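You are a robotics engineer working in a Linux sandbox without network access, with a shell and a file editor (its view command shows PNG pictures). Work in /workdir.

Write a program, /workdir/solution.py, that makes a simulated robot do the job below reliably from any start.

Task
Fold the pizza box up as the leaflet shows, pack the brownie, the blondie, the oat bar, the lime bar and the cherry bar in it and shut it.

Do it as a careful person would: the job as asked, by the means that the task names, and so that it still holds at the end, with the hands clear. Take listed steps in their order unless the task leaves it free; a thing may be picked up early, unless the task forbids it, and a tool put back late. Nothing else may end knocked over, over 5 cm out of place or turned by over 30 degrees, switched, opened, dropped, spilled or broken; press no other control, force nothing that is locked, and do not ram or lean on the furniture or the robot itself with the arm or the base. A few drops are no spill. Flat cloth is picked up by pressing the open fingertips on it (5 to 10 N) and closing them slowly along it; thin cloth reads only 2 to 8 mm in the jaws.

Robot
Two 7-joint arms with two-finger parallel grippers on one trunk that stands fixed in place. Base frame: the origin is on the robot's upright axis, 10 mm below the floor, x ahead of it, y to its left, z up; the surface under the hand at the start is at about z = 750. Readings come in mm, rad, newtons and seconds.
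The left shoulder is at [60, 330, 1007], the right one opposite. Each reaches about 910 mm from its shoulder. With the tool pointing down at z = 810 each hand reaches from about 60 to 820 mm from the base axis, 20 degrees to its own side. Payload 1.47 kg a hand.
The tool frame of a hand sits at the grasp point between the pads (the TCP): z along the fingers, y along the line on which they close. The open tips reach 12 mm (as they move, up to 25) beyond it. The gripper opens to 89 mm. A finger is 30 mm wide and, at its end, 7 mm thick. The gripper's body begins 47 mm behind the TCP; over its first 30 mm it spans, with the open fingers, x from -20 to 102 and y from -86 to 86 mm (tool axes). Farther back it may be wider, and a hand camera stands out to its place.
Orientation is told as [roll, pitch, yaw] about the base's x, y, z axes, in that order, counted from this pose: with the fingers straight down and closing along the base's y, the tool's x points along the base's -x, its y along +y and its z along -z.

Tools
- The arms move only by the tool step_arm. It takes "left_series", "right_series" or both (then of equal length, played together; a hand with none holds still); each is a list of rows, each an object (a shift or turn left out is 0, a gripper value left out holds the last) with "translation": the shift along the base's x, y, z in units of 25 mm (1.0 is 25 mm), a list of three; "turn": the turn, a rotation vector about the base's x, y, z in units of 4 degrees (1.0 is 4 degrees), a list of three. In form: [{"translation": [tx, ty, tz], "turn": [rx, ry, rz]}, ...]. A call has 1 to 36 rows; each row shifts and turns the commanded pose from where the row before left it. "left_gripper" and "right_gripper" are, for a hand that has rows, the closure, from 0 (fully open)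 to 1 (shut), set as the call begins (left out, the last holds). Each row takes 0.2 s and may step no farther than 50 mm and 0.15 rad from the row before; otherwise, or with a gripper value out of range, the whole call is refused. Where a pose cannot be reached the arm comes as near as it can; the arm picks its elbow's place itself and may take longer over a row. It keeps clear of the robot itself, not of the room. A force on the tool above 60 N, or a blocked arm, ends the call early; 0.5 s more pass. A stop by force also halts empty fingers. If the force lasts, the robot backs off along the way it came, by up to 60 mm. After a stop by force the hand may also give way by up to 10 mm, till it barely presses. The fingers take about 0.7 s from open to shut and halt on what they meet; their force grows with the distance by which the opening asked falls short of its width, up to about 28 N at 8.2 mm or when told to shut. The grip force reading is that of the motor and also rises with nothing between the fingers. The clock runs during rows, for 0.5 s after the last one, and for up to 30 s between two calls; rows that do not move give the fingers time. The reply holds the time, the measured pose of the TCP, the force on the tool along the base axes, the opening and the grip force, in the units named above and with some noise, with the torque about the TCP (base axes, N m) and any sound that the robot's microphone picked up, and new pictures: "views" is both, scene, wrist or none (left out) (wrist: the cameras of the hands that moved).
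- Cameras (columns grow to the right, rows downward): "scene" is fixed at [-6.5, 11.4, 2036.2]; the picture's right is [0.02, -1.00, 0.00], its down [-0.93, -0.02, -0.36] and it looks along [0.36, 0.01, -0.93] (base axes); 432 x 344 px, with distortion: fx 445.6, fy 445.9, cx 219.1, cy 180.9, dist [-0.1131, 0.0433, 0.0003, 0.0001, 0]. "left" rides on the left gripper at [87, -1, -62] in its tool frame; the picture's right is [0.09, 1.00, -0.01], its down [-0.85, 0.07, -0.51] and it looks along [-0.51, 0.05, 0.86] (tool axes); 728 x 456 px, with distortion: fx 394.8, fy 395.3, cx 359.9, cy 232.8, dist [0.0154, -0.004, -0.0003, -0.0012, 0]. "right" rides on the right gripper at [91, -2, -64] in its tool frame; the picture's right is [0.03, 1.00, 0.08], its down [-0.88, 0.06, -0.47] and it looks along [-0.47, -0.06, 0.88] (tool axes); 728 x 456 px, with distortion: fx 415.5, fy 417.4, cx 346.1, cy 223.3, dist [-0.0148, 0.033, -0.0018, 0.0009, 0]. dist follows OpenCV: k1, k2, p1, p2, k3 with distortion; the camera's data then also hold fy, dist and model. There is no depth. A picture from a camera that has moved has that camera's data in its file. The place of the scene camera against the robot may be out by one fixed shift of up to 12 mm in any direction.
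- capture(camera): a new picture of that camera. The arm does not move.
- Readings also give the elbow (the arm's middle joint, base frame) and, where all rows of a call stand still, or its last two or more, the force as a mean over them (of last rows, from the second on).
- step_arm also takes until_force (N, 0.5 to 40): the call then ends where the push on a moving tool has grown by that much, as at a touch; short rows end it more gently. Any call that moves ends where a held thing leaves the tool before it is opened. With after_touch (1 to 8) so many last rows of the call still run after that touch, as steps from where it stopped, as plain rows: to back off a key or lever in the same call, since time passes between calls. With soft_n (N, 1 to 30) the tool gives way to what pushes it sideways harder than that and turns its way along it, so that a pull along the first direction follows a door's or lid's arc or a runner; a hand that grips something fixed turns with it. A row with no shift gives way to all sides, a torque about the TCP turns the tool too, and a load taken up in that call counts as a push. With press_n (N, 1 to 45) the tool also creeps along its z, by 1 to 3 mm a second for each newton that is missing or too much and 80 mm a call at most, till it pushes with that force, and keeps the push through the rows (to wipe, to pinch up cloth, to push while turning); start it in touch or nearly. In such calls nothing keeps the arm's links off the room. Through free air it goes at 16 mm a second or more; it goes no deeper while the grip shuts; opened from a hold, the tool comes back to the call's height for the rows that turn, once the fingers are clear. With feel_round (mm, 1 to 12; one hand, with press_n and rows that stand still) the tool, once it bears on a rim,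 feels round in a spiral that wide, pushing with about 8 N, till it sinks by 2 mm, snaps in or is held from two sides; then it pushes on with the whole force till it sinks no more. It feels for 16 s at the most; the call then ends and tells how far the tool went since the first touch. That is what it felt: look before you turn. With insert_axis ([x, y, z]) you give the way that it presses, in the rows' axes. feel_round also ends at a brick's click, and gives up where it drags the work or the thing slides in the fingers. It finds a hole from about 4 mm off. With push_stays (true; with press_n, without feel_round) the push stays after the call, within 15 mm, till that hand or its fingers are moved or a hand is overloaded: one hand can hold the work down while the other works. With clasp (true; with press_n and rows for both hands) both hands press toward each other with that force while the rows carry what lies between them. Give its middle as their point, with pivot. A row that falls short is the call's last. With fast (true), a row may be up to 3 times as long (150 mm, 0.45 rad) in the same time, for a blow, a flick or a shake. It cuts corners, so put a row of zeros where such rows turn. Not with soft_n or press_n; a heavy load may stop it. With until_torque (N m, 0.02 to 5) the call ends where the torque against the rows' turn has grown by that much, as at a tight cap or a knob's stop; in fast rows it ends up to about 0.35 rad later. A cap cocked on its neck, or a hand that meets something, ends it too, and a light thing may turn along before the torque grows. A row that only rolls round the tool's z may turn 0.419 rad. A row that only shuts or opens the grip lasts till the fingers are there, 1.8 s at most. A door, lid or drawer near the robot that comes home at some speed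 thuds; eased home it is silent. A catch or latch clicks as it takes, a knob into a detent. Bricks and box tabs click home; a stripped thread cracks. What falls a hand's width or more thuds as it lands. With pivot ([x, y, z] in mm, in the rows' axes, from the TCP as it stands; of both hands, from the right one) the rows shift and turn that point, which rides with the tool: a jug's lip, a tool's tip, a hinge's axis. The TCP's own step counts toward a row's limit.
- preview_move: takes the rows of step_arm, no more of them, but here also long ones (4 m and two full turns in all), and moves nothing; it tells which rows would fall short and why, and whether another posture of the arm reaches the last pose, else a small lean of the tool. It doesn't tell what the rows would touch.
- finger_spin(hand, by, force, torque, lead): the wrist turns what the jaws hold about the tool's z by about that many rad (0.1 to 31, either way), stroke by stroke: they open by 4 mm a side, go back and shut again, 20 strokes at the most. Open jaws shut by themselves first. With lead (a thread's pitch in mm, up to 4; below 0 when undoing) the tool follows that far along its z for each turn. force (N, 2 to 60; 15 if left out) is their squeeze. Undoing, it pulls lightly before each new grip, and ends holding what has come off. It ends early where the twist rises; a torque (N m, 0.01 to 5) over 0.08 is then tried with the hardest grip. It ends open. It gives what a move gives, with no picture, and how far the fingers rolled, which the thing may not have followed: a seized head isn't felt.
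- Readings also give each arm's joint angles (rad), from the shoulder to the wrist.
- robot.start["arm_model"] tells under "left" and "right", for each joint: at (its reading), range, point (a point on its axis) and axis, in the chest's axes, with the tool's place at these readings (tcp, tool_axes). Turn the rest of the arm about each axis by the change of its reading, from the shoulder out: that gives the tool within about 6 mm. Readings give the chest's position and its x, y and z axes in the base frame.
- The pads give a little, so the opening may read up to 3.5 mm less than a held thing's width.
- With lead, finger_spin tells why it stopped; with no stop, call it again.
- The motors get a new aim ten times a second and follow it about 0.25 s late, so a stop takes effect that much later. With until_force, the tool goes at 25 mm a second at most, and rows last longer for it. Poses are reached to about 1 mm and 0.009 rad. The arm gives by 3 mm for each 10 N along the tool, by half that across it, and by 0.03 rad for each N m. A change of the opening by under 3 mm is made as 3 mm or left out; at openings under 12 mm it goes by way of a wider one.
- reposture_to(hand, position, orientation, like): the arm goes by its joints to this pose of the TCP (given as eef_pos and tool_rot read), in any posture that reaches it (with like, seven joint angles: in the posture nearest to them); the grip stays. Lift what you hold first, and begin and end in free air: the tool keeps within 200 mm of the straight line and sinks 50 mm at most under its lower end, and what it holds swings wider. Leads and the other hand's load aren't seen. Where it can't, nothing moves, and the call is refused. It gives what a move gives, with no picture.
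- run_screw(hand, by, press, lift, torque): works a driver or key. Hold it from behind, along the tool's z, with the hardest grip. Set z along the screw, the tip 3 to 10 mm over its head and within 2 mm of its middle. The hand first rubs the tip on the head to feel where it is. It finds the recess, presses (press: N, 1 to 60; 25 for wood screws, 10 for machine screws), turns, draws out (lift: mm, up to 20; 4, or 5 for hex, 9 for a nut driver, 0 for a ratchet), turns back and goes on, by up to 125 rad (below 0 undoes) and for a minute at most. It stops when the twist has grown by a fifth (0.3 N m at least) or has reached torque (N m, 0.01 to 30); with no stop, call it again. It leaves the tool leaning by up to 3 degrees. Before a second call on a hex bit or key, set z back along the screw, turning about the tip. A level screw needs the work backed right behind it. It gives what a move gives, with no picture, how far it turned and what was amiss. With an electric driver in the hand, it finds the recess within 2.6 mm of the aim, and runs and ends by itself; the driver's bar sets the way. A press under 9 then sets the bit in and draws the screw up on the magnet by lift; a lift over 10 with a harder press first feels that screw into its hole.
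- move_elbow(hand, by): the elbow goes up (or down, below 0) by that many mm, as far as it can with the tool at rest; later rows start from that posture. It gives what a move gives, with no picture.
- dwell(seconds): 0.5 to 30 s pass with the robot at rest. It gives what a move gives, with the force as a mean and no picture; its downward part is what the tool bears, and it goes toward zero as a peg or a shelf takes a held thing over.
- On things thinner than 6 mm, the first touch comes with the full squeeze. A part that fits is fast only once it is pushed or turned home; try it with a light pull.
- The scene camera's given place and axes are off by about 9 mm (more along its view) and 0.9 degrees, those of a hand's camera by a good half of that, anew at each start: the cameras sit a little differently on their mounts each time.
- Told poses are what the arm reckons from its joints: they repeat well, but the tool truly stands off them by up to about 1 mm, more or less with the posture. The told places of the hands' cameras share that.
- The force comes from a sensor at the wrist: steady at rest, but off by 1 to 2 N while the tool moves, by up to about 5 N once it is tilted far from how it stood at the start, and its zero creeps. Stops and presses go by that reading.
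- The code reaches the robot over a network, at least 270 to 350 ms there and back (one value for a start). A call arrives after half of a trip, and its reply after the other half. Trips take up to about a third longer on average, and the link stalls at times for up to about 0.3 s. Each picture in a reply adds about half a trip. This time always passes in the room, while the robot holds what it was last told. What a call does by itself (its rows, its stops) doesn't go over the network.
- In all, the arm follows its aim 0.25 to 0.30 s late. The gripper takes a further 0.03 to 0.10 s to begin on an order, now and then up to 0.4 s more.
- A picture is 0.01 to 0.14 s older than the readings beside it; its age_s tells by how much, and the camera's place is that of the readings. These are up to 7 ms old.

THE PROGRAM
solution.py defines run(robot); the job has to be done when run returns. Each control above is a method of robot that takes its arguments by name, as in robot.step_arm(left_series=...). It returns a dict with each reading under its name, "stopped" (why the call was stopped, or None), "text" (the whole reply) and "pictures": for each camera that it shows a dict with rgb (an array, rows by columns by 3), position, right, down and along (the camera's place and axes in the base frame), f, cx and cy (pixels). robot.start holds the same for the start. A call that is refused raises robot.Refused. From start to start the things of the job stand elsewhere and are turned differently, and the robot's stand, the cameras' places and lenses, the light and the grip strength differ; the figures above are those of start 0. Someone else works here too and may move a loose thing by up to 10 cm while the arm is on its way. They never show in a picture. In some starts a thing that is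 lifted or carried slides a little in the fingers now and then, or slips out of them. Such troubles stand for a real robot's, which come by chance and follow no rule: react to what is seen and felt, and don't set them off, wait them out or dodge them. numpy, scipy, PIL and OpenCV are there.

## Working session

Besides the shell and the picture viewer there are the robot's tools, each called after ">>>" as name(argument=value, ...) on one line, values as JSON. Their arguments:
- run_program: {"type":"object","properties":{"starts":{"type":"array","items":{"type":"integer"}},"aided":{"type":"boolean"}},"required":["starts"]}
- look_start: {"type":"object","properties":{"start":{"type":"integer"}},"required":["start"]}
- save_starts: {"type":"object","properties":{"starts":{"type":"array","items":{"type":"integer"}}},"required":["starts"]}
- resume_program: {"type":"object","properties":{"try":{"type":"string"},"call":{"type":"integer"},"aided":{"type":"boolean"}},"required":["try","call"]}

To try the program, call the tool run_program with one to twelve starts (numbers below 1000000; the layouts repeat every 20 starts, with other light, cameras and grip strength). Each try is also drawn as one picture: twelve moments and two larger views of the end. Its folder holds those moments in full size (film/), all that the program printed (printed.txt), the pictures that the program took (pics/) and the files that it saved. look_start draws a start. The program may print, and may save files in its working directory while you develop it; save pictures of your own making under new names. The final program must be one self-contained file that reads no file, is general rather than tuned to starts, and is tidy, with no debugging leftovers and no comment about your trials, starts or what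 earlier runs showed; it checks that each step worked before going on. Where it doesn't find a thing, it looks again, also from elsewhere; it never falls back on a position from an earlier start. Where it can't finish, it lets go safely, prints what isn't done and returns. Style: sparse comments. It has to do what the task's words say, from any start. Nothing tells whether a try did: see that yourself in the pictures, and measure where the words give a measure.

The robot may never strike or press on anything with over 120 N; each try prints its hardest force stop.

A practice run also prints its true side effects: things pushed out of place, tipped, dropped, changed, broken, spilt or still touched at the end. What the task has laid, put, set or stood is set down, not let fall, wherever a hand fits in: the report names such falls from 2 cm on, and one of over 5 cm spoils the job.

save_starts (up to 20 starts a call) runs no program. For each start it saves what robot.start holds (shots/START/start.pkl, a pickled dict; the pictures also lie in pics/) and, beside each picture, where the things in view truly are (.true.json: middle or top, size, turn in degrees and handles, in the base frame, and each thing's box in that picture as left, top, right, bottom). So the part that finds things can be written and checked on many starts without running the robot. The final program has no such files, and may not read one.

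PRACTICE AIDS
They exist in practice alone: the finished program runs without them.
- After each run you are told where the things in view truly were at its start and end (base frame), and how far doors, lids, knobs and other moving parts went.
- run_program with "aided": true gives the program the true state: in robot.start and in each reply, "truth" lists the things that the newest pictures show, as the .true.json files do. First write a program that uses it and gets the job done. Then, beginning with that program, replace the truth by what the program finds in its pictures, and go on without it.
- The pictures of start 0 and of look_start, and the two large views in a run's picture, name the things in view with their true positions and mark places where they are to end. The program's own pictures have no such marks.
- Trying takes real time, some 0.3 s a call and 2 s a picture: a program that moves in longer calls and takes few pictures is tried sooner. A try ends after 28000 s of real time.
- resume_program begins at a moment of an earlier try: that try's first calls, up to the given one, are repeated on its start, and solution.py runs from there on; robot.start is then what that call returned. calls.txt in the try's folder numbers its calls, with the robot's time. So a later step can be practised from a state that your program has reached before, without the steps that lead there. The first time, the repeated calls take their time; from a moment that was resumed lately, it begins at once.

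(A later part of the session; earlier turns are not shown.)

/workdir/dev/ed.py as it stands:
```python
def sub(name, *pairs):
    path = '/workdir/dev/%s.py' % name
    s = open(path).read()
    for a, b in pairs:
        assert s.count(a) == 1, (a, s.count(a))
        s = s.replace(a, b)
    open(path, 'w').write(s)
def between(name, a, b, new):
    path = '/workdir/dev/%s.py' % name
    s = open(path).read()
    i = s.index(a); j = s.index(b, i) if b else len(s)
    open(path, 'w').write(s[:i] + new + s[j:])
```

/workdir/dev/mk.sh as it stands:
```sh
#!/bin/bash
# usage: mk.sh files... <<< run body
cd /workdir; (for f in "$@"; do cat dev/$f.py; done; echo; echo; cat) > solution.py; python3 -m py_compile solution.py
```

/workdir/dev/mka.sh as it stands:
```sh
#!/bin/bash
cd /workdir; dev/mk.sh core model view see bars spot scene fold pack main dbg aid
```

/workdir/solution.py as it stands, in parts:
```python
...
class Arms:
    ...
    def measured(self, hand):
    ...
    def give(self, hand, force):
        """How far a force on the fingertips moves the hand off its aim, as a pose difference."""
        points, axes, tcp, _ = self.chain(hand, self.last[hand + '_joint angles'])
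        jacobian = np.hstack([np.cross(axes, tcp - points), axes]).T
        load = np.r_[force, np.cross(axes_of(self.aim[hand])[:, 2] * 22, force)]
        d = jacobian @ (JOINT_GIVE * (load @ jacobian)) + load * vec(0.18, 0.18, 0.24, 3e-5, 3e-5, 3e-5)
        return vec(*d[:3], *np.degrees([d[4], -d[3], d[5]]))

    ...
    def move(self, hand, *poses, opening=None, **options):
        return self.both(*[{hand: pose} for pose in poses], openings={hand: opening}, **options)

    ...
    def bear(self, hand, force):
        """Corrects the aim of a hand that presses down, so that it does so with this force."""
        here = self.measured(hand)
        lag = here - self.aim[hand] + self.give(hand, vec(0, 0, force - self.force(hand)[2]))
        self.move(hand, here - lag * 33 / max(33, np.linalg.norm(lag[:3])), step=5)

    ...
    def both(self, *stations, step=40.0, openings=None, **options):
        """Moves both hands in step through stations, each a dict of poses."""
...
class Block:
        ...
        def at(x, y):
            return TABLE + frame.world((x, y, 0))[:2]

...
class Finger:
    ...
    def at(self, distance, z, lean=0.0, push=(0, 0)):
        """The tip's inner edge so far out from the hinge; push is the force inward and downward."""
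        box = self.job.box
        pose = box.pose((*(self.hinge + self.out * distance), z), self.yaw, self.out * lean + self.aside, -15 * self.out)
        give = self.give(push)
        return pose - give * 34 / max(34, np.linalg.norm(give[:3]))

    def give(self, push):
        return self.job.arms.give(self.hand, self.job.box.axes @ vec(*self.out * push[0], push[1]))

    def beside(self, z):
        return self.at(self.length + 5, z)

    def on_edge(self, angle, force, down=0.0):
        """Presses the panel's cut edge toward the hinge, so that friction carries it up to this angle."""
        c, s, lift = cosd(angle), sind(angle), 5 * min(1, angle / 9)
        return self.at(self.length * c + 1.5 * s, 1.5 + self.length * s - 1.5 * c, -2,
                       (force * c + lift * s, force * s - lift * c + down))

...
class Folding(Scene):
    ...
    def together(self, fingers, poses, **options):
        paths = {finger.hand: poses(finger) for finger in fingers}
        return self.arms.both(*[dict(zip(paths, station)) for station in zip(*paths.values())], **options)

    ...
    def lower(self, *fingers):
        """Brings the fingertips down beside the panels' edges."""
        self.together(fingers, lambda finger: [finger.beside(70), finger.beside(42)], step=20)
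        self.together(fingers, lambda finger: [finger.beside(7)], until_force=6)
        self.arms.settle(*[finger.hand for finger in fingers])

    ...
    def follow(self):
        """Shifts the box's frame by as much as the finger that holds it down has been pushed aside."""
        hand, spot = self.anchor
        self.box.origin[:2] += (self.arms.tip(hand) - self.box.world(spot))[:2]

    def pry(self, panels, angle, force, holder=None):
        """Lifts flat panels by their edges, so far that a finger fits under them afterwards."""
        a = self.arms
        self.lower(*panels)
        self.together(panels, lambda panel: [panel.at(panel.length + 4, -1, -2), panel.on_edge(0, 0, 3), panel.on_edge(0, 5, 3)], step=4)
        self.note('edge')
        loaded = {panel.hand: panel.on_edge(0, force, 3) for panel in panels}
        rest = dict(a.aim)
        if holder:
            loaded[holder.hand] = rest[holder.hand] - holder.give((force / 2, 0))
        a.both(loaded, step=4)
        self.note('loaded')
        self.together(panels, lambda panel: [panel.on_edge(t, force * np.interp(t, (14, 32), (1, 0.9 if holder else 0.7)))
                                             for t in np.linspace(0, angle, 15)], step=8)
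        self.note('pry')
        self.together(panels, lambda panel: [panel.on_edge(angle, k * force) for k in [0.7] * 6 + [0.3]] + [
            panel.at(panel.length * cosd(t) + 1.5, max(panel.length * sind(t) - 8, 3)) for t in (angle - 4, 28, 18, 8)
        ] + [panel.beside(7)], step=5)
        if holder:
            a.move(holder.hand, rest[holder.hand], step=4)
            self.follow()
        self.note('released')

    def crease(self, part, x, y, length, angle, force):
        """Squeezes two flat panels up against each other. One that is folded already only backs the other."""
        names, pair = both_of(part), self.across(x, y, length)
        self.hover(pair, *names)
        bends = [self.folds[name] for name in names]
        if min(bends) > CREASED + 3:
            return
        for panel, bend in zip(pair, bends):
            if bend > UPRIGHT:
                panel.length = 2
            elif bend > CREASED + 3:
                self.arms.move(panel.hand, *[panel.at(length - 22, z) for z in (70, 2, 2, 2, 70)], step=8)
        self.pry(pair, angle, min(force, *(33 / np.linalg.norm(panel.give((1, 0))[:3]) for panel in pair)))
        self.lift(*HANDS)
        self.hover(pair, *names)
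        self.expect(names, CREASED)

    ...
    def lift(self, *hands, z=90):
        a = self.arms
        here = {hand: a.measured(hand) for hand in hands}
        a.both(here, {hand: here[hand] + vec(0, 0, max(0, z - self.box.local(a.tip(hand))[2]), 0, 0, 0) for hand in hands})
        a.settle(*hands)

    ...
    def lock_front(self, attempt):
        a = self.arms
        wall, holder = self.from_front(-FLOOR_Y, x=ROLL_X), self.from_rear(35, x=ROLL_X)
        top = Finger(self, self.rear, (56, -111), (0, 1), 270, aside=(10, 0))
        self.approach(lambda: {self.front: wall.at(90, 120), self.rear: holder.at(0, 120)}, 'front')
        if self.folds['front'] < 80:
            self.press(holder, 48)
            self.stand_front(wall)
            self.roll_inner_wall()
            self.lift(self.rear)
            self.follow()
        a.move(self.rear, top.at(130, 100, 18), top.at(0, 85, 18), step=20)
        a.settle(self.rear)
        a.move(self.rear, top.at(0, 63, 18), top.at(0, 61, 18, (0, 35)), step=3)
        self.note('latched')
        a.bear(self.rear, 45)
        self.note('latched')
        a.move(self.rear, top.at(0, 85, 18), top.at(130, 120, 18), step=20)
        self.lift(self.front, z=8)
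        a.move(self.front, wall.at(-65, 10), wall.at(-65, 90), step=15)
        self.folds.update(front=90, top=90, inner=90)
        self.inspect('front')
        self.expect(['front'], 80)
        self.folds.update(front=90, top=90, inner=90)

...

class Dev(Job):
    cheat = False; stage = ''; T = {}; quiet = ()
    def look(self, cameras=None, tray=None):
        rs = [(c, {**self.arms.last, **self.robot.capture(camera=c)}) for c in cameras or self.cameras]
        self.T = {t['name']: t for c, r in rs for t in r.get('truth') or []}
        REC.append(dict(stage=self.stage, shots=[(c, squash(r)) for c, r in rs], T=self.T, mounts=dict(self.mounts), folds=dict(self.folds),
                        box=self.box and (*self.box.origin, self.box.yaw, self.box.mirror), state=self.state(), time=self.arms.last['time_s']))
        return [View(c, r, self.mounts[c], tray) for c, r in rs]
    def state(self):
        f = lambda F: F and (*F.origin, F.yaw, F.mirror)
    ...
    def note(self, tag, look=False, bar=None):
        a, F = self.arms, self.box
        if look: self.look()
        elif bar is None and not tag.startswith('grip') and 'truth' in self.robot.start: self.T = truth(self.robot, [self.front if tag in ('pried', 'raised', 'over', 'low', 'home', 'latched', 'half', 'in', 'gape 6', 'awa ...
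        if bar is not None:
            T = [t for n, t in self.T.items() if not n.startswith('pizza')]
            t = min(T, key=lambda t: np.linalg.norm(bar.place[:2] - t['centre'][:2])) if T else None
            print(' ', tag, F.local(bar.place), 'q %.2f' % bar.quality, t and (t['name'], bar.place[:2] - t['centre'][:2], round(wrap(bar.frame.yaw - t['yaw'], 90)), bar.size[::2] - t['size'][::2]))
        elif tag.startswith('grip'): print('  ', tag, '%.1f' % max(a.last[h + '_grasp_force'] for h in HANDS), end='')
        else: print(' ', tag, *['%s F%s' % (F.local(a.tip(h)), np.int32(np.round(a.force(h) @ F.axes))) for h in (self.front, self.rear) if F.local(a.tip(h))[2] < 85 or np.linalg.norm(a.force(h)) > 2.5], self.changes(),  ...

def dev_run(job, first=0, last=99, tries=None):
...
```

```bash
cd /workdir && cat > /tmp/p.py <<'E'
import sys; sys.path.insert(0,'/workdir/dev')
from ed import *
between('fold', '    def pry(', '    def crease(', '''    def pry(self, panels, angle, force, holder=None):
        """Lifts flat panels by their edges and eases them back to where they rest, high enough for a finger to get under."""
        def station(t, share, down=0):
            poses = {panel.hand: panel.on_edge(t, share * force, down) for panel in panels}
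            return {**poses, holder.hand: rest - holder.give((share * force / 2, 0))} if holder else poses

        a = self.arms
        self.lower(*panels)
        self.together(panels, lambda panel: [panel.at(panel.length + 4, -1, -2), panel.on_edge(0, 0, 3), panel.on_edge(0, 5, 3)], step=4)
        rest, top = (a.aim[holder.hand], 0.9) if holder else (None, 0.7)
        a.both(station(0, 1, 3), step=4)
        self.note('loaded')
        a.both(*[station(t, np.interp(t, (14, 32), (1, top))) for t in [*np.linspace(0, angle, 15), angle, angle]],
               *[station(k * angle, top * np.interp(k, (0.4, 0.8), (0.45, 1))) for k in np.linspace(1, 0.4, 8)],
               station(0.36 * angle, 0), step=10)
        self.note('pry')
        self.together(panels, lambda panel: [panel.beside(8)], step=4)
        if holder:
            self.follow()
        self.note('released')

''')
sub('fold', ('''        a.bear(self.rear, 45)
        self.note('latched')
        a.move(self.rear, top.at(0, 85, 18), top.at(130, 120, 18), step=20)
        self.lift(self.front, z=8)
        a.move(self.front, wall.at(-65, 10), wall.at(-65, 90), step=15)
''', '''        a.bear(self.rear, 45)
        self.note('latched')
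        off = np.r_[self.box.axes @ (0, 7, 4), 0, 0, 0]
        a.move(self.front, a.measured(self.front), *[a.measured(self.front) + off] * 4, step=5)
        self.note('latched')
        a.move(self.rear, top.at(0, 63, 18), top.at(0, 85, 18), top.at(130, 120, 18), step=12)
        a.move(self.front, a.aim[self.front] + 2 * off)
        self.lift(self.front, z=120)
'''))
sub('aid', ("[l for l in a.last['text'].split('\\n') if 'heard' in l] or '')", "HEARD[:] or ''); HEARD.clear()"),
 ("class Dev(Job):\n", '''HEARD = []
class Spy:
    def __init__(self, robot): self.r = robot
    def __getattr__(self, k):
        f = getattr(self.r, k)
        if k not in ('step_arm', 'dwell', 'reposture_to'): return f
        def g(**kw):
            r = f(**kw); HEARD.extend(l for l in r['text'].split('\\n') if 'heard' in l)
            if r['left_elbow'][1] > 390: HEARD.append('ELBOW %d' % r['left_elbow'][1])
            return r
        return g

class Dev(Job):
    def __init__(self, robot): super().__init__(Spy(robot))
'''),
("'ELBOW %d' % a.last['left_elbow'][1] if a.last['left_elbow'][1] > 360 else '', ", ""))
E
python3 /tmp/p.py && echo 'def run(robot): dev_run(Dev(robot), tries=3)' | dev/mka.sh && python3 -c "import ast;ast.parse(open('solution.py').read())" && grep -n "HEARD.clear" solution.py | cut -c1-60
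```

```text
1642:        else: print(' ', tag, *['%s F%s' % (F.local(a.t
```

>>> run_program(starts=[21,4,17,19,12,2,7,11], aided=true)

```text
start 21: the program ran to its end; ended at 1397 s after 686 calls; force stops 0; side effects: none; picture: runs/102_start21/film.png
truly, at the start (base frame, mm): pizza box middle [460.0, -171.0, 744.0], turned 29.0 degrees; brownie middle [628.0, -67.0, 766.0], turned 58.0 degrees; pizza box inside top [459.0, -169.0, 745.0], turned 29.0 degrees; blondie middle [602.0, 72.0, 765.0], turned 26.0 degrees; oat bar middle [655.0, -141.0, 765.0], turned 152.0 degrees; lime bar middle [612.0, 2.0, 766.0], turned 169.0 degrees; cherry bar middle [575.0, 146.0, 766.0], turned 109.0 degrees; pizza box right lid wing middle [438.0, 79.0, 744.0], turned to 0.0 degrees (shut 90.0, open 0.0); pizza box lid flap middle [300.0, 121.0, 744.0], turned to 0.0 degrees (shut 90.0, open 0.0); pizza box lid middle [351.0, 28.0, 744.0], turned to 0.0 degrees (shut 90.0, open 0.0); pizza box left side middle [362.0, -224.0, 744.0], turned to 0.0 degrees (shut 90.0, open 0.0); pizza box back wall middle [404.0, -69.0, 744.0], turned to -0.0 degrees (shut 90.0, open 0.0); pizza box right back ear middle [501.0, -17.0, 744.0], turned to 0.0 degrees (shut 90.0, open 0.0); pizza box front wall middle [515.0, -272.0, 744.0], turned to -0.0 degrees (shut 90.0, open 0.0); pizza box left back ear middle [307.0, -123.0, 744.0], turned to 0.0 degrees (shut 90.0, open 0.0); pizza box left front ear middle [419.0, -327.0, 744.0], turned to -0.0 degrees (shut 90.0, open 0.0)
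truly, at the end (base frame, mm): pizza box middle [365.0, -182.0, 744.0], turned -10.0 degrees; brownie middle [342.0, -127.0, 757.0], turned -101.0 degrees; pizza box inside top [365.0, -181.0, 745.0], turned -10.0 degrees; blondie middle [324.0, -231.0, 756.0], turned -9.0 degrees; oat bar middle [391.0, -221.0, 756.0], turned -11.0 degrees; lime bar middle [401.0, -160.0, 756.0], turned 80.0 degrees; cherry bar middle [333.0, -180.0, 756.0], turned -12.0 degrees; pizza box right lid wing middle [468.0, -47.0, 865.0], turned to 100.6 degrees (shut 90.0, open 0.0); pizza box lid middle [393.0, -19.0, 854.0], turned to 20.5 degrees (shut 90.0, open 0.0); pizza box left lid wing middle [313.0, -20.0, 865.0], turned to 100.8 degrees (shut 90.0, open 0.0); pizza box left side middle [280.0, -168.0, 768.0], turned to 90.9 degrees (shut 90.0, open 0.0); pizza box right back ear middle [437.0, -108.0, 767.0], turned to 95.3 degrees (shut 90.0, open 0.0); pizza box left back ear middle [320.0, -89.0, 768.0], turned to 98.3 degrees (shut 90.0, open 0.0); pizza box wall top middle [350.0, -270.0, 792.0], turned to 93.9 degrees (shut 90.0, open 0.0); pizza box back wall middle [383.0, -75.0, 760.0], turned to 42.6 degrees (shut 90.0, open 0.0); pizza box inner wall middle [350.0, -266.0, 768.0], turned to 85.2 degrees (shut 90.0, open 0.0)
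truly, parts that move: pizza box right lid wing turns from 90 (shut) to 0 (open) degrees: 0 at the start, 0 to 172 on the way, 100.6 at the end; pizza box lid flap turns from 90 (shut) to 0 (open) degrees: 0 at the start, 0 to 93.4 on the way, 51.2 at the end; pizza box lid turns from 90 (shut) to 0 (open) degrees: 0 at the start, -0.6 to 48.6 on the way, 20.5 at the end; pizza box left side turns from 90 (shut) to 0 (open) degrees: 0 at the start, 0 to 161.4 on the way, 90.9 at the end; pizza box back wall turns from 90 (shut) to 0 (open) degrees: -0 at the start, -0.2 to 90.7 on the way, 42.6 at the end; pizza box right back ear turns from 90 (shut) to 0 (open) degrees: 0 at the start, -78.9 to 171.1 on the way, 95.3 at the end; pizza box front wall turns from 90 (shut) to 0 (open) degrees: -0 at the start, -0.5 to 91.1 on the way, 89.4 at the end; pizza box left back ear turns from 90 (shut) to 0 (open) degrees: 0 at the start, -78.9 to 172 on the way, 98.3 at the end
FAILED fold_sides 0 Failure('the far side stands at 8 degrees')
FAILED shut_lid 0 Failure('the back stands at 43 degrees')
FAILED shut_lid 1 Failure('the box is not to be seen')
FAILED shut_lid 2 Failure('the box is not to be seen')
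GAVE UP

start 4: the program ran to its end; ended at 722 s after 352 calls; force stops 0; side effects: none; picture: runs/102_start4/film.png
truly, at the start (base frame, mm): pizza box middle [467.0, -139.0, 741.0], turned 6.0 degrees; brownie middle [702.0, 136.0, 762.0], turned -11.0 degrees; pizza box inside top [467.0, -137.0, 742.0], turned 6.0 degrees; blondie middle [706.0, -161.0, 762.0], turned -38.0 degrees; oat bar middle [693.0, -96.0, 762.0], turned 16.0 degrees; lime bar middle [695.0, -16.0, 762.0], turned 156.0 degrees; cherry bar middle [703.0, 58.0, 762.0], turned 120.0 degrees; pizza box lid flap middle [432.0, 192.0, 741.0], turned to 0.0 degrees (shut 90.0, open 0.0); pizza box lid middle [443.0, 86.0, 741.0], turned to 0.0 degrees (shut 90.0, open 0.0); pizza box left front ear middle [370.0, -267.0, 741.0], turned to -0.0 degrees (shut 90.0, open 0.0); pizza box right lid wing middle [543.0, 100.0, 741.0], turned to 0.0 degrees (shut 90.0, open 0.0); pizza box left lid wing middle [343.0, 79.0, 741.0], turned to 0.0 degrees (shut 90.0, open 0.0); pizza box front wall middle [480.0, -254.0, 741.0], turned to -0.0 degrees (shut 90.0, open 0.0); pizza box left side middle [357.0, -150.0, 741.0], turned to 0.0 degrees (shut 90.0, open 0.0); pizza box wall top middle [482.0, -281.0, 741.0], turned to -0.0 degrees (shut 90.0, open 0.0); pizza box inner wall middle [485.0, -308.0, 741.0], turned to 0.0 degrees (shut 90.0, open 0.0)
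truly, at the end (base frame, mm): pizza box middle [407.0, -42.0, 741.0], turned 4.0 degrees; brownie middle [702.0, 136.0, 762.0], turned -11.0 degrees; pizza box inside top [406.0, -41.0, 742.0], turned 4.0 degrees; blondie middle [706.0, -161.0, 762.0], turned -38.0 degrees; oat bar middle [693.0, -96.0, 762.0], turned 16.0 degrees; lime bar middle [695.0, -16.0, 762.0], turned 156.0 degrees; cherry bar middle [703.0, 58.0, 762.0], turned 120.0 degrees; pizza box left lid wing middle [293.0, 180.0, 747.0], turned to 20.1 degrees (shut 90.0, open 0.0); pizza box lid middle [392.0, 183.0, 741.0], turned to 0.0 degrees (shut 90.0, open 0.0); pizza box left back ear middle [342.0, 38.0, 764.0], turned to 99.3 degrees (shut 90.0, open 0.0); pizza box lid flap middle [386.0, 289.0, 741.0], turned to 0.2 degrees (shut 90.0, open 0.0); pizza box back wall middle [399.0, 73.0, 741.0], turned to -0.0 degrees (shut 90.0, open 0.0); pizza box right lid wing middle [492.0, 193.0, 742.0], turned to 4.6 degrees (shut 90.0, open 0.0); pizza box right back ear middle [460.0, 47.0, 764.0], turned to 95.1 degrees (shut 90.0, open 0.0); pizza box left side middle [321.0, -48.0, 765.0], turned to 90.9 degrees (shut 90.0, open 0.0); pizza box right side middle [492.0, -37.0, 765.0], turned to 91.6 degrees (shut 90.0, open 0.0)
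truly, parts that move: pizza box lid flap turns from 90 (shut) to 0 (open) degrees: 0 at the start, 0 to 0.3 on the way, 0.2 at the end; pizza box lid turns from 90 (shut) to 0 (open) degrees: 0 at the start, -0.1 to 0.4 on the way, 0 at the end; pizza box left front ear turns from 90 (shut) to 0 (open) degrees: -0 at the start, -78.9 to 172 on the way, 89.6 at the end; pizza box right lid wing turns from 90 (shut) to 0 (open) degrees: 0 at the start, 0 to 7.2 on the way, 4.6 at the end; pizza box left lid wing turns from 90 (shut) to 0 (open) degrees: 0 at the start, 0 to 58 on the way, 20.1 at the end; pizza box front wall turns from 90 (shut) to 0 (open) degrees: -0 at the start, -0.1 to 91.3 on the way, 89.4 at the end; pizza box left side turns from 90 (shut) to 0 (open) degrees: 0 at the start, 0 to 161.3 on the way, 90.9 at the end; pizza box wall top turns from 90 (shut) to 0 (open) degrees: -0 at the start, -0 to 97.2 on the way, 94 at the end
FAILED crease_wings 0 Failure('the near wing stands at 3 degrees')
FAILED crease_wings 1 Failure('the near wing stands at 193 degrees')
FAILED crease_wings 2 Failure('the far wing stands at 2 degrees')
GAVE UP

start 17: the program ran to its end; ended at 1274 s after 584 calls; force stops 0; side effects: none; picture: runs/102_start17/film.png
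truly, at the start (base frame, mm): pizza box middle [600.0, -281.0, 736.0], turned 10.0 degrees; brownie middle [778.0, -100.0, 758.0], turned -178.0 degrees; pizza box inside top [600.0, -279.0, 737.0], turned 10.0 degrees; blondie middle [714.0, 157.0, 756.0], turned -58.0 degrees; oat bar middle [723.0, 75.0, 757.0], turned 106.0 degrees; lime bar middle [685.0, 239.0, 756.0], turned -97.0 degrees; cherry bar middle [732.0, 1.0, 756.0], turned -165.0 degrees; pizza box lid flap middle [542.0, 46.0, 736.0], turned to 0.0 degrees (shut 90.0, open 0.0); pizza box left lid wing middle [461.0, -73.0, 736.0], turned to 0.0 degrees (shut 90.0, open 0.0); pizza box left back ear middle [471.0, -187.0, 736.0], turned to 0.0 degrees (shut 90.0, open 0.0); pizza box lid middle [560.0, -58.0, 736.0], turned to 0.0 degrees (shut 90.0, open 0.0); pizza box left side middle [491.0, -300.0, 736.0], turned to 0.0 degrees (shut 90.0, open 0.0); pizza box back wall middle [580.0, -167.0, 736.0], turned to -0.0 degrees (shut 90.0, open 0.0); pizza box right lid wing middle [659.0, -37.0, 736.0], turned to 0.0 degrees (shut 90.0, open 0.0); marble slab middle [730.0, 69.0, 740.0], turned -74.0 degrees; pizza box left front ear middle [512.0, -416.0, 736.0], turned to -0.0 degrees (shut 90.0, open 0.0)
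truly, at the end (base frame, mm): pizza box middle [484.0, -68.0, 736.0], turned 1.0 degrees; pizza box inside top [483.0, -66.0, 737.0], turned 1.0 degrees; pizza box wall top middle [486.0, -156.0, 784.0], turned to 93.7 degrees (shut 90.0, open 0.0); pizza box front wall middle [486.0, -160.0, 760.0], turned to 89.4 degrees (shut 90.0, open 0.0); pizza box inner wall middle [486.0, -153.0, 760.0], turned to 85.5 degrees (shut 90.0, open 0.0); pizza box lid flap middle [485.0, -148.0, 758.0], turned to 85.1 degrees (shut 90.0, open 0.0); pizza box left side middle [398.0, -70.0, 760.0], turned to 91.1 degrees (shut 90.0, open 0.0); pizza box lid middle [483.0, -61.0, 781.0], turned to 94.6 degrees (shut 90.0, open 0.0); pizza box left lid wing middle [405.0, -65.0, 762.0], turned to 100.2 degrees (shut 90.0, open 0.0); pizza box right back ear middle [540.0, 22.0, 759.0], turned to 90.0 degrees (shut 90.0, open 0.0); pizza box back wall middle [481.0, 25.0, 760.0], turned to 87.6 degrees (shut 90.0, open 0.0); pizza box right lid wing middle [562.0, -62.0, 762.0], turned to 100.4 degrees (shut 90.0, open 0.0); pizza box right side middle [569.0, -66.0, 760.0], turned to 91.5 degrees (shut 90.0, open 0.0); marble slab middle [730.0, 69.0, 740.0], turned -74.0 degrees; box leaflet middle [941.0, -57.0, 867.0], turned -89.0 degrees
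truly, parts that move: pizza box lid flap turns from 90 (shut) to 0 (open) degrees: 0 at the start, 0 to 99.4 on the way, 85.1 at the end; pizza box left lid wing turns from 90 (shut) to 0 (open) degrees: 0 at the start, -0.6 to 172 on the way, 100.2 at the end; pizza box left back ear turns from 90 (shut) to 0 (open) degrees: 0 at the start, -78.9 to 170.6 on the way, 89.9 at the end; pizza box lid turns from 90 (shut) to 0 (open) degrees: 0 at the start, 0 to 94.6 on the way, 94.6 at the end; pizza box left side turns from 90 (shut) to 0 (open) degrees: 0 at the start, -0.1 to 161.2 on the way, 91.1 at the end; pizza box back wall turns from 90 (shut) to 0 (open) degrees: -0 at the start, -0.2 to 90.8 on the way, 87.6 at the end; pizza box right lid wing turns from 90 (shut) to 0 (open) degrees: 0 at the start, 0 to 172 on the way, 100.4 at the end; pizza box left front ear turns from 90 (shut) to 0 (open) degrees: -0 at the start, -78.9 to 172 on the way, 89.6 at the end
FAILED pack_bar 0 Failure('stopped in row 1 (right hand): the held thing left the tool; the commanded pose is now the measured o
DONE

start 19: the program ran to its end; ended at 1236 s after 592 calls; force stops 0; side effects: none; picture: runs/102_start19/film.png
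truly, at the start (base frame, mm): pizza box middle [533.0, -1.0, 732.0], turned -1.0 degrees; brownie middle [764.0, -23.0, 754.0], turned 59.0 degrees; pizza box inside top [533.0, 1.0, 734.0], turned -1.0 degrees; blondie middle [750.0, -201.0, 753.0], turned 141.0 degrees; oat bar middle [764.0, -105.0, 753.0], turned -43.0 degrees; lime bar middle [766.0, 156.0, 753.0], turned 101.0 degrees; cherry bar middle [763.0, 57.0, 753.0], turned 147.0 degrees; pizza box inner wall middle [529.0, -171.0, 732.0], turned to 0.0 degrees (shut 90.0, open 0.0); pizza box wall top middle [530.0, -144.0, 732.0], turned to -0.0 degrees (shut 90.0, open 0.0); pizza box left back ear middle [425.0, 117.0, 732.0], turned to 0.0 degrees (shut 90.0, open 0.0); pizza box left lid wing middle [438.0, 231.0, 732.0], turned to 0.0 degrees (shut 90.0, open 0.0); pizza box front wall middle [530.0, -116.0, 732.0], turned to -0.0 degrees (shut 90.0, open 0.0); pizza box right front ear middle [641.0, -121.0, 732.0], turned to -0.0 degrees (shut 90.0, open 0.0); pizza box back wall middle [536.0, 115.0, 732.0], turned to -0.0 degrees (shut 90.0, open 0.0); pizza box lid middle [538.0, 226.0, 732.0], turned to 0.0 degrees (shut 90.0, open 0.0); pizza box left front ear middle [420.0, -115.0, 732.0], turned to -0.0 degrees (shut 90.0, open 0.0)
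truly, at the end (base frame, mm): pizza box middle [470.0, -16.0, 732.0], turned 6.0 degrees; pizza box inside top [470.0, -14.0, 734.0], turned 6.0 degrees; pizza box wall top middle [479.0, -104.0, 780.0], turned to 93.6 degrees (shut 90.0, open 0.0); pizza box front wall middle [480.0, -107.0, 756.0], turned to 89.4 degrees (shut 90.0, open 0.0); pizza box inner wall middle [479.0, -100.0, 756.0], turned to 85.5 degrees (shut 90.0, open 0.0); pizza box lid flap middle [479.0, -96.0, 756.0], turned to 87.0 degrees (shut 90.0, open 0.0); pizza box lid middle [469.0, -10.0, 778.0], turned to 92.9 degrees (shut 90.0, open 0.0); pizza box left lid wing middle [391.0, -21.0, 759.0], turned to 100.2 degrees (shut 90.0, open 0.0); pizza box left side middle [384.0, -25.0, 756.0], turned to 90.4 degrees (shut 90.0, open 0.0); pizza box right back ear middle [520.0, 75.0, 755.0], turned to 95.7 degrees (shut 90.0, open 0.0); pizza box back wall middle [460.0, 76.0, 756.0], turned to 88.6 degrees (shut 90.0, open 0.0); pizza box right lid wing middle [548.0, -4.0, 759.0], turned to 100.6 degrees (shut 90.0, open 0.0); pizza box right side middle [556.0, -7.0, 756.0], turned to 91.5 degrees (shut 90.0, open 0.0); marble slab middle [759.0, -17.0, 736.0], turned -90.0 degrees; pulp strainer middle [487.0, -492.0, 743.0], turned -49.0 degrees; box leaflet middle [922.0, 44.0, 863.0], turned -86.0 degrees
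truly, parts that move: pizza box inner wall turns from 90 (shut) to 0 (open) degrees: 0 at the start, 0 to 109.3 on the way, 85.5 at the end; pizza box wall top turns from 90 (shut) to 0 (open) degrees: -0 at the start, -0 to 95.1 on the way, 93.6 at the end; pizza box left back ear turns from 90 (shut) to 0 (open) degrees: 0 at the start, -78.9 to 172 on the way, 89.4 at the end; pizza box left lid wing turns from 90 (shut) to 0 (open) degrees: 0 at the start, 0 to 172 on the way, 100.2 at the end; pizza box front wall turns from 90 (shut) to 0 (open) degrees: -0 at the start, -0.1 to 91.3 on the way, 89.4 at the end; pizza box right front ear turns from 90 (shut) to 0 (open) degrees: -0 at the start, -78.9 to 170.3 on the way, 89.6 at the end; pizza box back wall turns from 90 (shut) to 0 (open) degrees: -0 at the start, -0.2 to 90.7 on the way, 88.6 at the end; pizza box lid turns from 90 (shut) to 0 (open) degrees: 0 at the start, -1 to 92.9 on the way, 92.9 at the end
FAILED pack_bar 0 Failure('stopped in row 1 (left hand): the held thing left the tool; the commanded pose is now the measured on
DONE

start 12: the program ran to its end; ended at 1267 s after 607 calls; force stops 0; side effects: none; picture: runs/102_start12/film.png
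truly, at the start (base frame, mm): pizza box middle [392.0, -59.0, 735.0], turned 177.0 degrees; brownie middle [580.0, 125.0, 757.0], turned 120.0 degrees; pizza box inside top [391.0, -60.0, 737.0], turned 177.0 degrees; blondie middle [631.0, -26.0, 757.0], turned -138.0 degrees; oat bar middle [608.0, 39.0, 756.0], turned -92.0 degrees; lime bar middle [553.0, 210.0, 757.0], turned 129.0 degrees; cherry bar middle [652.0, -105.0, 757.0], turned -38.0 degrees; pizza box inner wall middle [401.0, 111.0, 735.0], turned to 0.0 degrees (shut 90.0, open 0.0); pizza box wall top middle [399.0, 84.0, 735.0], turned to -0.0 degrees (shut 90.0, open 0.0); pizza box front wall middle [398.0, 57.0, 735.0], turned to -0.0 degrees (shut 90.0, open 0.0); pizza box back wall middle [385.0, -174.0, 735.0], turned to -0.0 degrees (shut 90.0, open 0.0); pizza box left back ear middle [495.0, -180.0, 735.0], turned to 0.0 degrees (shut 90.0, open 0.0); pizza box left front ear middle [508.0, 53.0, 735.0], turned to -0.0 degrees (shut 90.0, open 0.0); pizza box left side middle [502.0, -65.0, 735.0], turned to 0.0 degrees (shut 90.0, open 0.0); pizza box right front ear middle [288.0, 65.0, 735.0], turned to -0.0 degrees (shut 90.0, open 0.0); pizza box lid middle [379.0, -285.0, 735.0], turned to 0.0 degrees (shut 90.0, open 0.0)
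truly, at the end (base frame, mm): pizza box middle [381.0, 47.0, 735.0], turned -178.0 degrees; pizza box inside top [382.0, 45.0, 737.0], turned -178.0 degrees; pizza box wall top middle [378.0, 135.0, 783.0], turned to 93.7 degrees (shut 90.0, open 0.0); pizza box right front ear middle [321.0, 133.0, 758.0], turned to 89.6 degrees (shut 90.0, open 0.0); pizza box front wall middle [378.0, 139.0, 759.0], turned to 89.4 degrees (shut 90.0, open 0.0); pizza box inner wall middle [378.0, 131.0, 759.0], turned to 85.5 degrees (shut 90.0, open 0.0); pizza box lid flap middle [378.0, 127.0, 757.0], turned to 85.1 degrees (shut 90.0, open 0.0); pizza box right side middle [296.0, 43.0, 759.0], turned to 91.5 degrees (shut 90.0, open 0.0); pizza box right lid wing middle [304.0, 39.0, 761.0], turned to 102.9 degrees (shut 90.0, open 0.0); pizza box lid middle [382.0, 40.0, 780.0], turned to 94.5 degrees (shut 90.0, open 0.0); pizza box left back ear middle [444.0, -39.0, 758.0], turned to 90.4 degrees (shut 90.0, open 0.0); pizza box back wall middle [385.0, -46.0, 759.0], turned to 87.6 degrees (shut 90.0, open 0.0); pizza box left lid wing middle [459.0, 46.0, 761.0], turned to 102.9 degrees (shut 90.0, open 0.0); pizza box left side middle [467.0, 51.0, 759.0], turned to 91.5 degrees (shut 90.0, open 0.0); marble slab middle [613.0, 40.0, 740.0], turned -74.0 degrees; box leaflet middle [818.0, 24.0, 866.0], turned -83.0 degrees
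truly, parts that move: pizza box inner wall turns from 90 (shut) to 0 (open) degrees: 0 at the start, -0.1 to 109.1 on the way, 85.5 at the end; pizza box wall top turns from 90 (shut) to 0 (open) degrees: -0 at the start, -0.2 to 98 on the way, 93.7 at the end; pizza box front wall turns from 90 (shut) to 0 (open) degrees: -0 at the start, -0 to 91.3 on the way, 89.4 at the end; pizza box back wall turns from 90 (shut) to 0 (open) degrees: -0 at the start, -0.2 to 90.7 on the way, 87.6 at the end; pizza box left back ear turns from 90 (shut) to 0 (open) degrees: 0 at the start, -78.9 to 171.2 on the way, 90.4 at the end; pizza box left front ear turns from 90 (shut) to 0 (open) degrees: -0 at the start, -78.9 to 172 on the way, 89.6 at the end; pizza box left side turns from 90 (shut) to 0 (open) degrees: 0 at the start, 0 to 161.8 on the way, 91.5 at the end; pizza box right front ear turns from 90 (shut) to 0 (open) degrees: -0 at the start, -78.9 to 170.8 on the way, 89.6 at the end
FAILED fold_wings 0 Failure('the near wing stands at 56 degrees')
FAILED pack_bar 0 Failure('stopped in row 22 (left hand): the arm was blocked (forearm on something outside); the commanded pose
FAILED shut_lid 0 Failure('stopped in row 18 (left hand): the arm was blocked (forearm on something outside); the commanded pose
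DONE

start 2: the program ran to its end; ended at 121 s after 66 calls; force stops 0; side effects: pressed on wallx+ with the arm or base; picture: runs/102_start2/film.png
truly, at the start (base frame, mm): pizza box middle [469.0, -78.0, 736.0], turned 33.0 degrees; brownie middle [740.0, -176.0, 758.0], turned -33.0 degrees; pizza box inside top [468.0, -76.0, 738.0], turned 33.0 degrees; blondie middle [679.0, 179.0, 758.0], turned 122.0 degrees; oat bar middle [708.0, 3.0, 758.0], turned 78.0 degrees; lime bar middle [697.0, 80.0, 757.0], turned -48.0 degrees; cherry bar middle [718.0, -89.0, 757.0], turned 27.0 degrees; pizza box right lid wing middle [426.0, 169.0, 736.0], turned to 0.0 degrees (shut 90.0, open 0.0); pizza box right back ear middle [497.0, 79.0, 736.0], turned to 0.0 degrees (shut 90.0, open 0.0); pizza box left front ear middle [441.0, -237.0, 736.0], turned to -0.0 degrees (shut 90.0, open 0.0); pizza box left side middle [376.0, -139.0, 736.0], turned to 0.0 degrees (shut 90.0, open 0.0); pizza box front wall middle [532.0, -174.0, 736.0], turned to -0.0 degrees (shut 90.0, open 0.0); pizza box lid middle [344.0, 111.0, 736.0], turned to 0.0 degrees (shut 90.0, open 0.0); pizza box wall top middle [548.0, -197.0, 736.0], turned to -0.0 degrees (shut 90.0, open 0.0); pizza box inner wall middle [562.0, -220.0, 736.0], turned to -0.0 degrees (shut 90.0, open 0.0); pizza box lid flap middle [285.0, 199.0, 736.0], turned to 0.0 degrees (shut 90.0, open 0.0)
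truly, at the end (base frame, mm): pizza box middle [469.0, -78.0, 737.0], turned 33.0 degrees; brownie middle [740.0, -176.0, 758.0], turned -33.0 degrees; pizza box inside top [468.0, -76.0, 738.0], turned 33.0 degrees; blondie middle [679.0, 179.0, 758.0], turned 122.0 degrees; oat bar middle [708.0, 3.0, 758.0], turned 78.0 degrees; lime bar middle [697.0, 80.0, 757.0], turned -48.0 degrees; cherry bar middle [718.0, -89.0, 757.0], turned 27.0 degrees; pizza box lid flap middle [285.0, 199.0, 737.0], turned to 0.0 degrees (shut 90.0, open 0.0); pizza box lid middle [344.0, 111.0, 736.0], turned to 0.0 degrees (shut 90.0, open 0.0); pizza box left lid wing middle [258.0, 58.0, 736.0], turned to -0.0 degrees (shut 90.0, open 0.0); pizza box right lid wing middle [426.0, 169.0, 737.0], turned to 0.0 degrees (shut 90.0, open 0.0); pizza box back wall middle [405.0, 19.0, 737.0], turned to -0.0 degrees (shut 90.0, open 0.0); pizza box inner wall middle [562.0, -220.0, 737.0], turned to 0.0 degrees (shut 90.0, open 0.0); pizza box left back ear middle [313.0, -43.0, 737.0], turned to -0.0 degrees (shut 90.0, open 0.0); pizza box right back ear middle [497.0, 79.0, 737.0], turned to 0.0 degrees (shut 90.0, open 0.0); pizza box wall top middle [548.0, -197.0, 737.0], turned to 0.0 degrees (shut 90.0, open 0.0)
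truly, parts that move: pizza box right lid wing turns from 90 (shut) to 0 (open) degrees: 0 at the start, 0 to 0 on the way, 0 at the end; pizza box right back ear turns from 90 (shut) to 0 (open) degrees: 0 at the start, 0 to 0 on the way, 0 at the end; pizza box left front ear turns from 90 (shut) to 0 (open) degrees: -0 at the start, -0 to -0 on the way, 0 at the end; pizza box left side turns from 90 (shut) to 0 (open) degrees: 0 at the start, 0 to 0 on the way, 0 at the end; pizza box front wall turns from 90 (shut) to 0 (open) degrees: -0 at the start, -0 to -0 on the way, 0 at the end; pizza box lid turns from 90 (shut) to 0 (open) degrees: 0 at the start, 0 to 0 on the way, 0 at the end; pizza box wall top turns from 90 (shut) to 0 (open) degrees: -0 at the start, -0 to -0 on the way, 0 at the end; pizza box inner wall turns from 90 (shut) to 0 (open) degrees: -0 at the start, -0 to -0 on the way, 0 at the end
FAILED crease_sides 0 Failure('stopped in row 4 (left hand): the arm was blocked (forearm on something outside); the commanded pose 
FAILED crease_sides 1 Failure('stopped in row 4 (left hand): the arm was blocked (forearm on something outside); the commanded pose 
FAILED crease_sides 2 Failure('stopped in row 4 (left hand): the arm was blocked (forearm on something outside); the commanded pose 
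GAVE UP

start 7: the program ran to its end; ended at 960 s after 447 calls; force stops 0; side effects: none; picture: runs/102_start7/film.png
truly, at the start (base frame, mm): pizza box middle [508.0, -131.0, 734.0], turned 8.0 degrees; brownie middle [712.0, -173.0, 757.0], turned -176.0 degrees; pizza box inside top [508.0, -130.0, 736.0], turned 8.0 degrees; blondie middle [716.0, -4.0, 756.0], turned -161.0 degrees; oat bar middle [740.0, 178.0, 757.0], turned -12.0 degrees; lime bar middle [731.0, 68.0, 757.0], turned -147.0 degrees; cherry bar middle [709.0, -84.0, 757.0], turned 53.0 degrees; pizza box right lid wing middle [576.0, 110.0, 734.0], turned to 0.0 degrees (shut 90.0, open 0.0); pizza box inner wall middle [531.0, -300.0, 734.0], turned to 0.0 degrees (shut 90.0, open 0.0); pizza box wall top middle [528.0, -273.0, 734.0], turned to -0.0 degrees (shut 90.0, open 0.0); pizza box front wall middle [524.0, -246.0, 734.0], turned to -0.0 degrees (shut 90.0, open 0.0); pizza box left front ear middle [415.0, -263.0, 734.0], turned to -0.0 degrees (shut 90.0, open 0.0); pizza box lid flap middle [463.0, 198.0, 734.0], turned to 0.0 degrees (shut 90.0, open 0.0); pizza box lid middle [477.0, 93.0, 734.0], turned to 0.0 degrees (shut 90.0, open 0.0); pizza box right front ear middle [634.0, -233.0, 734.0], turned to -0.0 degrees (shut 90.0, open 0.0); pizza box left side middle [398.0, -147.0, 734.0], turned to 0.0 degrees (shut 90.0, open 0.0)
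truly, at the end (base frame, mm): pizza box middle [476.0, -32.0, 734.0], turned 1.0 degrees; brownie middle [712.0, -173.0, 757.0], turned -176.0 degrees; pizza box inside top [476.0, -30.0, 736.0], turned 1.0 degrees; blondie middle [716.0, -4.0, 756.0], turned -161.0 degrees; oat bar middle [740.0, 178.0, 757.0], turned -12.0 degrees; lime bar middle [731.0, 68.0, 757.0], turned -147.0 degrees; cherry bar middle [445.0, -34.0, 747.0], turned -89.0 degrees; pizza box lid flap middle [472.0, 282.0, 804.0], turned to 51.7 degrees (shut 90.0, open 0.0); pizza box right front ear middle [533.0, -120.0, 758.0], turned to 89.6 degrees (shut 90.0, open 0.0); marble slab middle [721.0, -5.0, 739.0], turned -96.0 degrees; box leaflet middle [930.0, -21.0, 866.0], turned -91.0 degrees; pizza box right side middle [562.0, -31.0, 759.0], turned to 91.6 degrees (shut 90.0, open 0.0); pizza box wall top middle [477.0, -121.0, 782.0], turned to 94.0 degrees (shut 90.0, open 0.0); pizza box front wall middle [477.0, -124.0, 759.0], turned to 89.4 degrees (shut 90.0, open 0.0); pizza box inner wall middle [477.0, -117.0, 758.0], turned to 85.1 degrees (shut 90.0, open 0.0); pizza box right lid wing middle [552.0, 190.0, 783.0], turned to 100.9 degrees (shut 90.0, open 0.0)
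truly, parts that move: pizza box right lid wing turns from 90 (shut) to 0 (open) degrees: 0 at the start, 0 to 172 on the way, 100.9 at the end; pizza box inner wall turns from 90 (shut) to 0 (open) degrees: 0 at the start, 0 to 105.7 on the way, 85.1 at the end; pizza box wall top turns from 90 (shut) to 0 (open) degrees: -0 at the start, -0 to 97.1 on the way, 94 at the end; pizza box front wall turns from 90 (shut) to 0 (open) degrees: -0 at the start, -0 to 91.3 on the way, 89.4 at the end; pizza box left front ear turns from 90 (shut) to 0 (open) degrees: -0 at the start, -78.9 to 172 on the way, 89.6 at the end; pizza box lid flap turns from 90 (shut) to 0 (open) degrees: 0 at the start, 0 to 93.8 on the way, 51.7 at the end; pizza box lid turns from 90 (shut) to 0 (open) degrees: 0 at the start, -0.1 to 25.5 on the way, 4.9 at the end; pizza box right front ear turns from 90 (shut) to 0 (open) degrees: -0 at the start, -78.9 to 171.4 on the way, 89.6 at the end
FAILED pack_bar 0 Failure('the bar is no longer where it was seen')
FAILED pack_bar 0 Failure('the bar is no longer where it was seen')
FAILED pack_bar 1 Failure('the bar is no longer where it was seen')
FAILED pack_bar 2 Failure('the bar is no longer where it was seen')
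GAVE UP

start 11: the program ran to its end; ended at 1163 s after 573 calls; force stops 0; side effects: brownie broken; picture: runs/102_start11/film.png
truly, at the start (base frame, mm): pizza box middle [351.0, -15.0, 740.0], turned -5.0 degrees; brownie middle [575.0, 11.0, 763.0], turned -156.0 degrees; pizza box inside top [351.0, -13.0, 742.0], turned -5.0 degrees; blondie middle [595.0, 83.0, 763.0], turned -14.0 degrees; oat bar middle [615.0, 151.0, 762.0], turned 73.0 degrees; lime bar middle [541.0, -174.0, 762.0], turned -5.0 degrees; cherry bar middle [573.0, -89.0, 762.0], turned -163.0 degrees; pizza box right front ear middle [451.0, -141.0, 740.0], turned to -0.0 degrees (shut 90.0, open 0.0); pizza box inner wall middle [337.0, -184.0, 740.0], turned to 0.0 degrees (shut 90.0, open 0.0); pizza box wall top middle [339.0, -157.0, 740.0], turned to -0.0 degrees (shut 90.0, open 0.0); pizza box front wall middle [341.0, -130.0, 740.0], turned to -0.0 degrees (shut 90.0, open 0.0); pizza box right side middle [461.0, -24.0, 740.0], turned to 0.0 degrees (shut 90.0, open 0.0); pizza box right lid wing middle [471.0, 206.0, 740.0], turned to 0.0 degrees (shut 90.0, open 0.0); pizza box lid middle [370.0, 211.0, 740.0], turned to 0.0 degrees (shut 90.0, open 0.0); pizza box right back ear middle [471.0, 91.0, 740.0], turned to 0.0 degrees (shut 90.0, open 0.0); pizza box back wall middle [361.0, 101.0, 740.0], turned to -0.0 degrees (shut 90.0, open 0.0)
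truly, at the end (base frame, mm): pizza box middle [352.0, -39.0, 740.0], turned -5.0 degrees; pizza box inside top [352.0, -37.0, 742.0], turned -5.0 degrees; pizza box wall top middle [345.0, -127.0, 788.0], turned to 93.9 degrees (shut 90.0, open 0.0); pizza box front wall middle [345.0, -130.0, 764.0], turned to 89.4 degrees (shut 90.0, open 0.0); pizza box inner wall middle [345.0, -123.0, 764.0], turned to 85.3 degrees (shut 90.0, open 0.0); pizza box lid flap middle [346.0, -119.0, 762.0], turned to 85.0 degrees (shut 90.0, open 0.0); pizza box left side middle [266.0, -32.0, 764.0], turned to 91.0 degrees (shut 90.0, open 0.0); pizza box left lid wing middle [274.0, -28.0, 766.0], turned to 98.8 degrees (shut 90.0, open 0.0); pizza box lid middle [353.0, -32.0, 785.0], turned to 94.6 degrees (shut 90.0, open 0.0); pizza box right back ear middle [418.0, 45.0, 763.0], turned to 89.5 degrees (shut 90.0, open 0.0); pizza box back wall middle [360.0, 54.0, 764.0], turned to 87.5 degrees (shut 90.0, open 0.0); pizza box right lid wing middle [431.0, -41.0, 766.0], turned to 99.0 degrees (shut 90.0, open 0.0); pizza box right side middle [438.0, -46.0, 764.0], turned to 91.5 degrees (shut 90.0, open 0.0); marble slab middle [581.0, -2.0, 745.0], turned -99.0 degrees; box leaflet middle [773.0, 12.0, 871.0], turned -92.0 degrees; pulp strainer middle [290.0, -549.0, 752.0], turned -139.0 degrees
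truly, parts that move: pizza box right front ear turns from 90 (shut) to 0 (open) degrees: -0 at the start, -78.9 to 171 on the way, 89.6 at the end; pizza box inner wall turns from 90 (shut) to 0 (open) degrees: 0 at the start, 0 to 108.4 on the way, 85.3 at the end; pizza box wall top turns from 90 (shut) to 0 (open) degrees: -0 at the start, -0 to 97.6 on the way, 93.9 at the end; pizza box front wall turns from 90 (shut) to 0 (open) degrees: -0 at the start, -0 to 91.4 on the way, 89.4 at the end; pizza box right side turns from 90 (shut) to 0 (open) degrees: 0 at the start, 0 to 161.7 on the way, 91.5 at the end; pizza box right lid wing turns from 90 (shut) to 0 (open) degrees: 0 at the start, 0 to 172 on the way, 99 at the end; pizza box lid turns from 90 (shut) to 0 (open) degrees: 0 at the start, 0 to 94.6 on the way, 94.6 at the end; pizza box right back ear turns from 90 (shut) to 0 (open) degrees: 0 at the start, -78.9 to 170.2 on the way, 89.5 at the end
DONE
```

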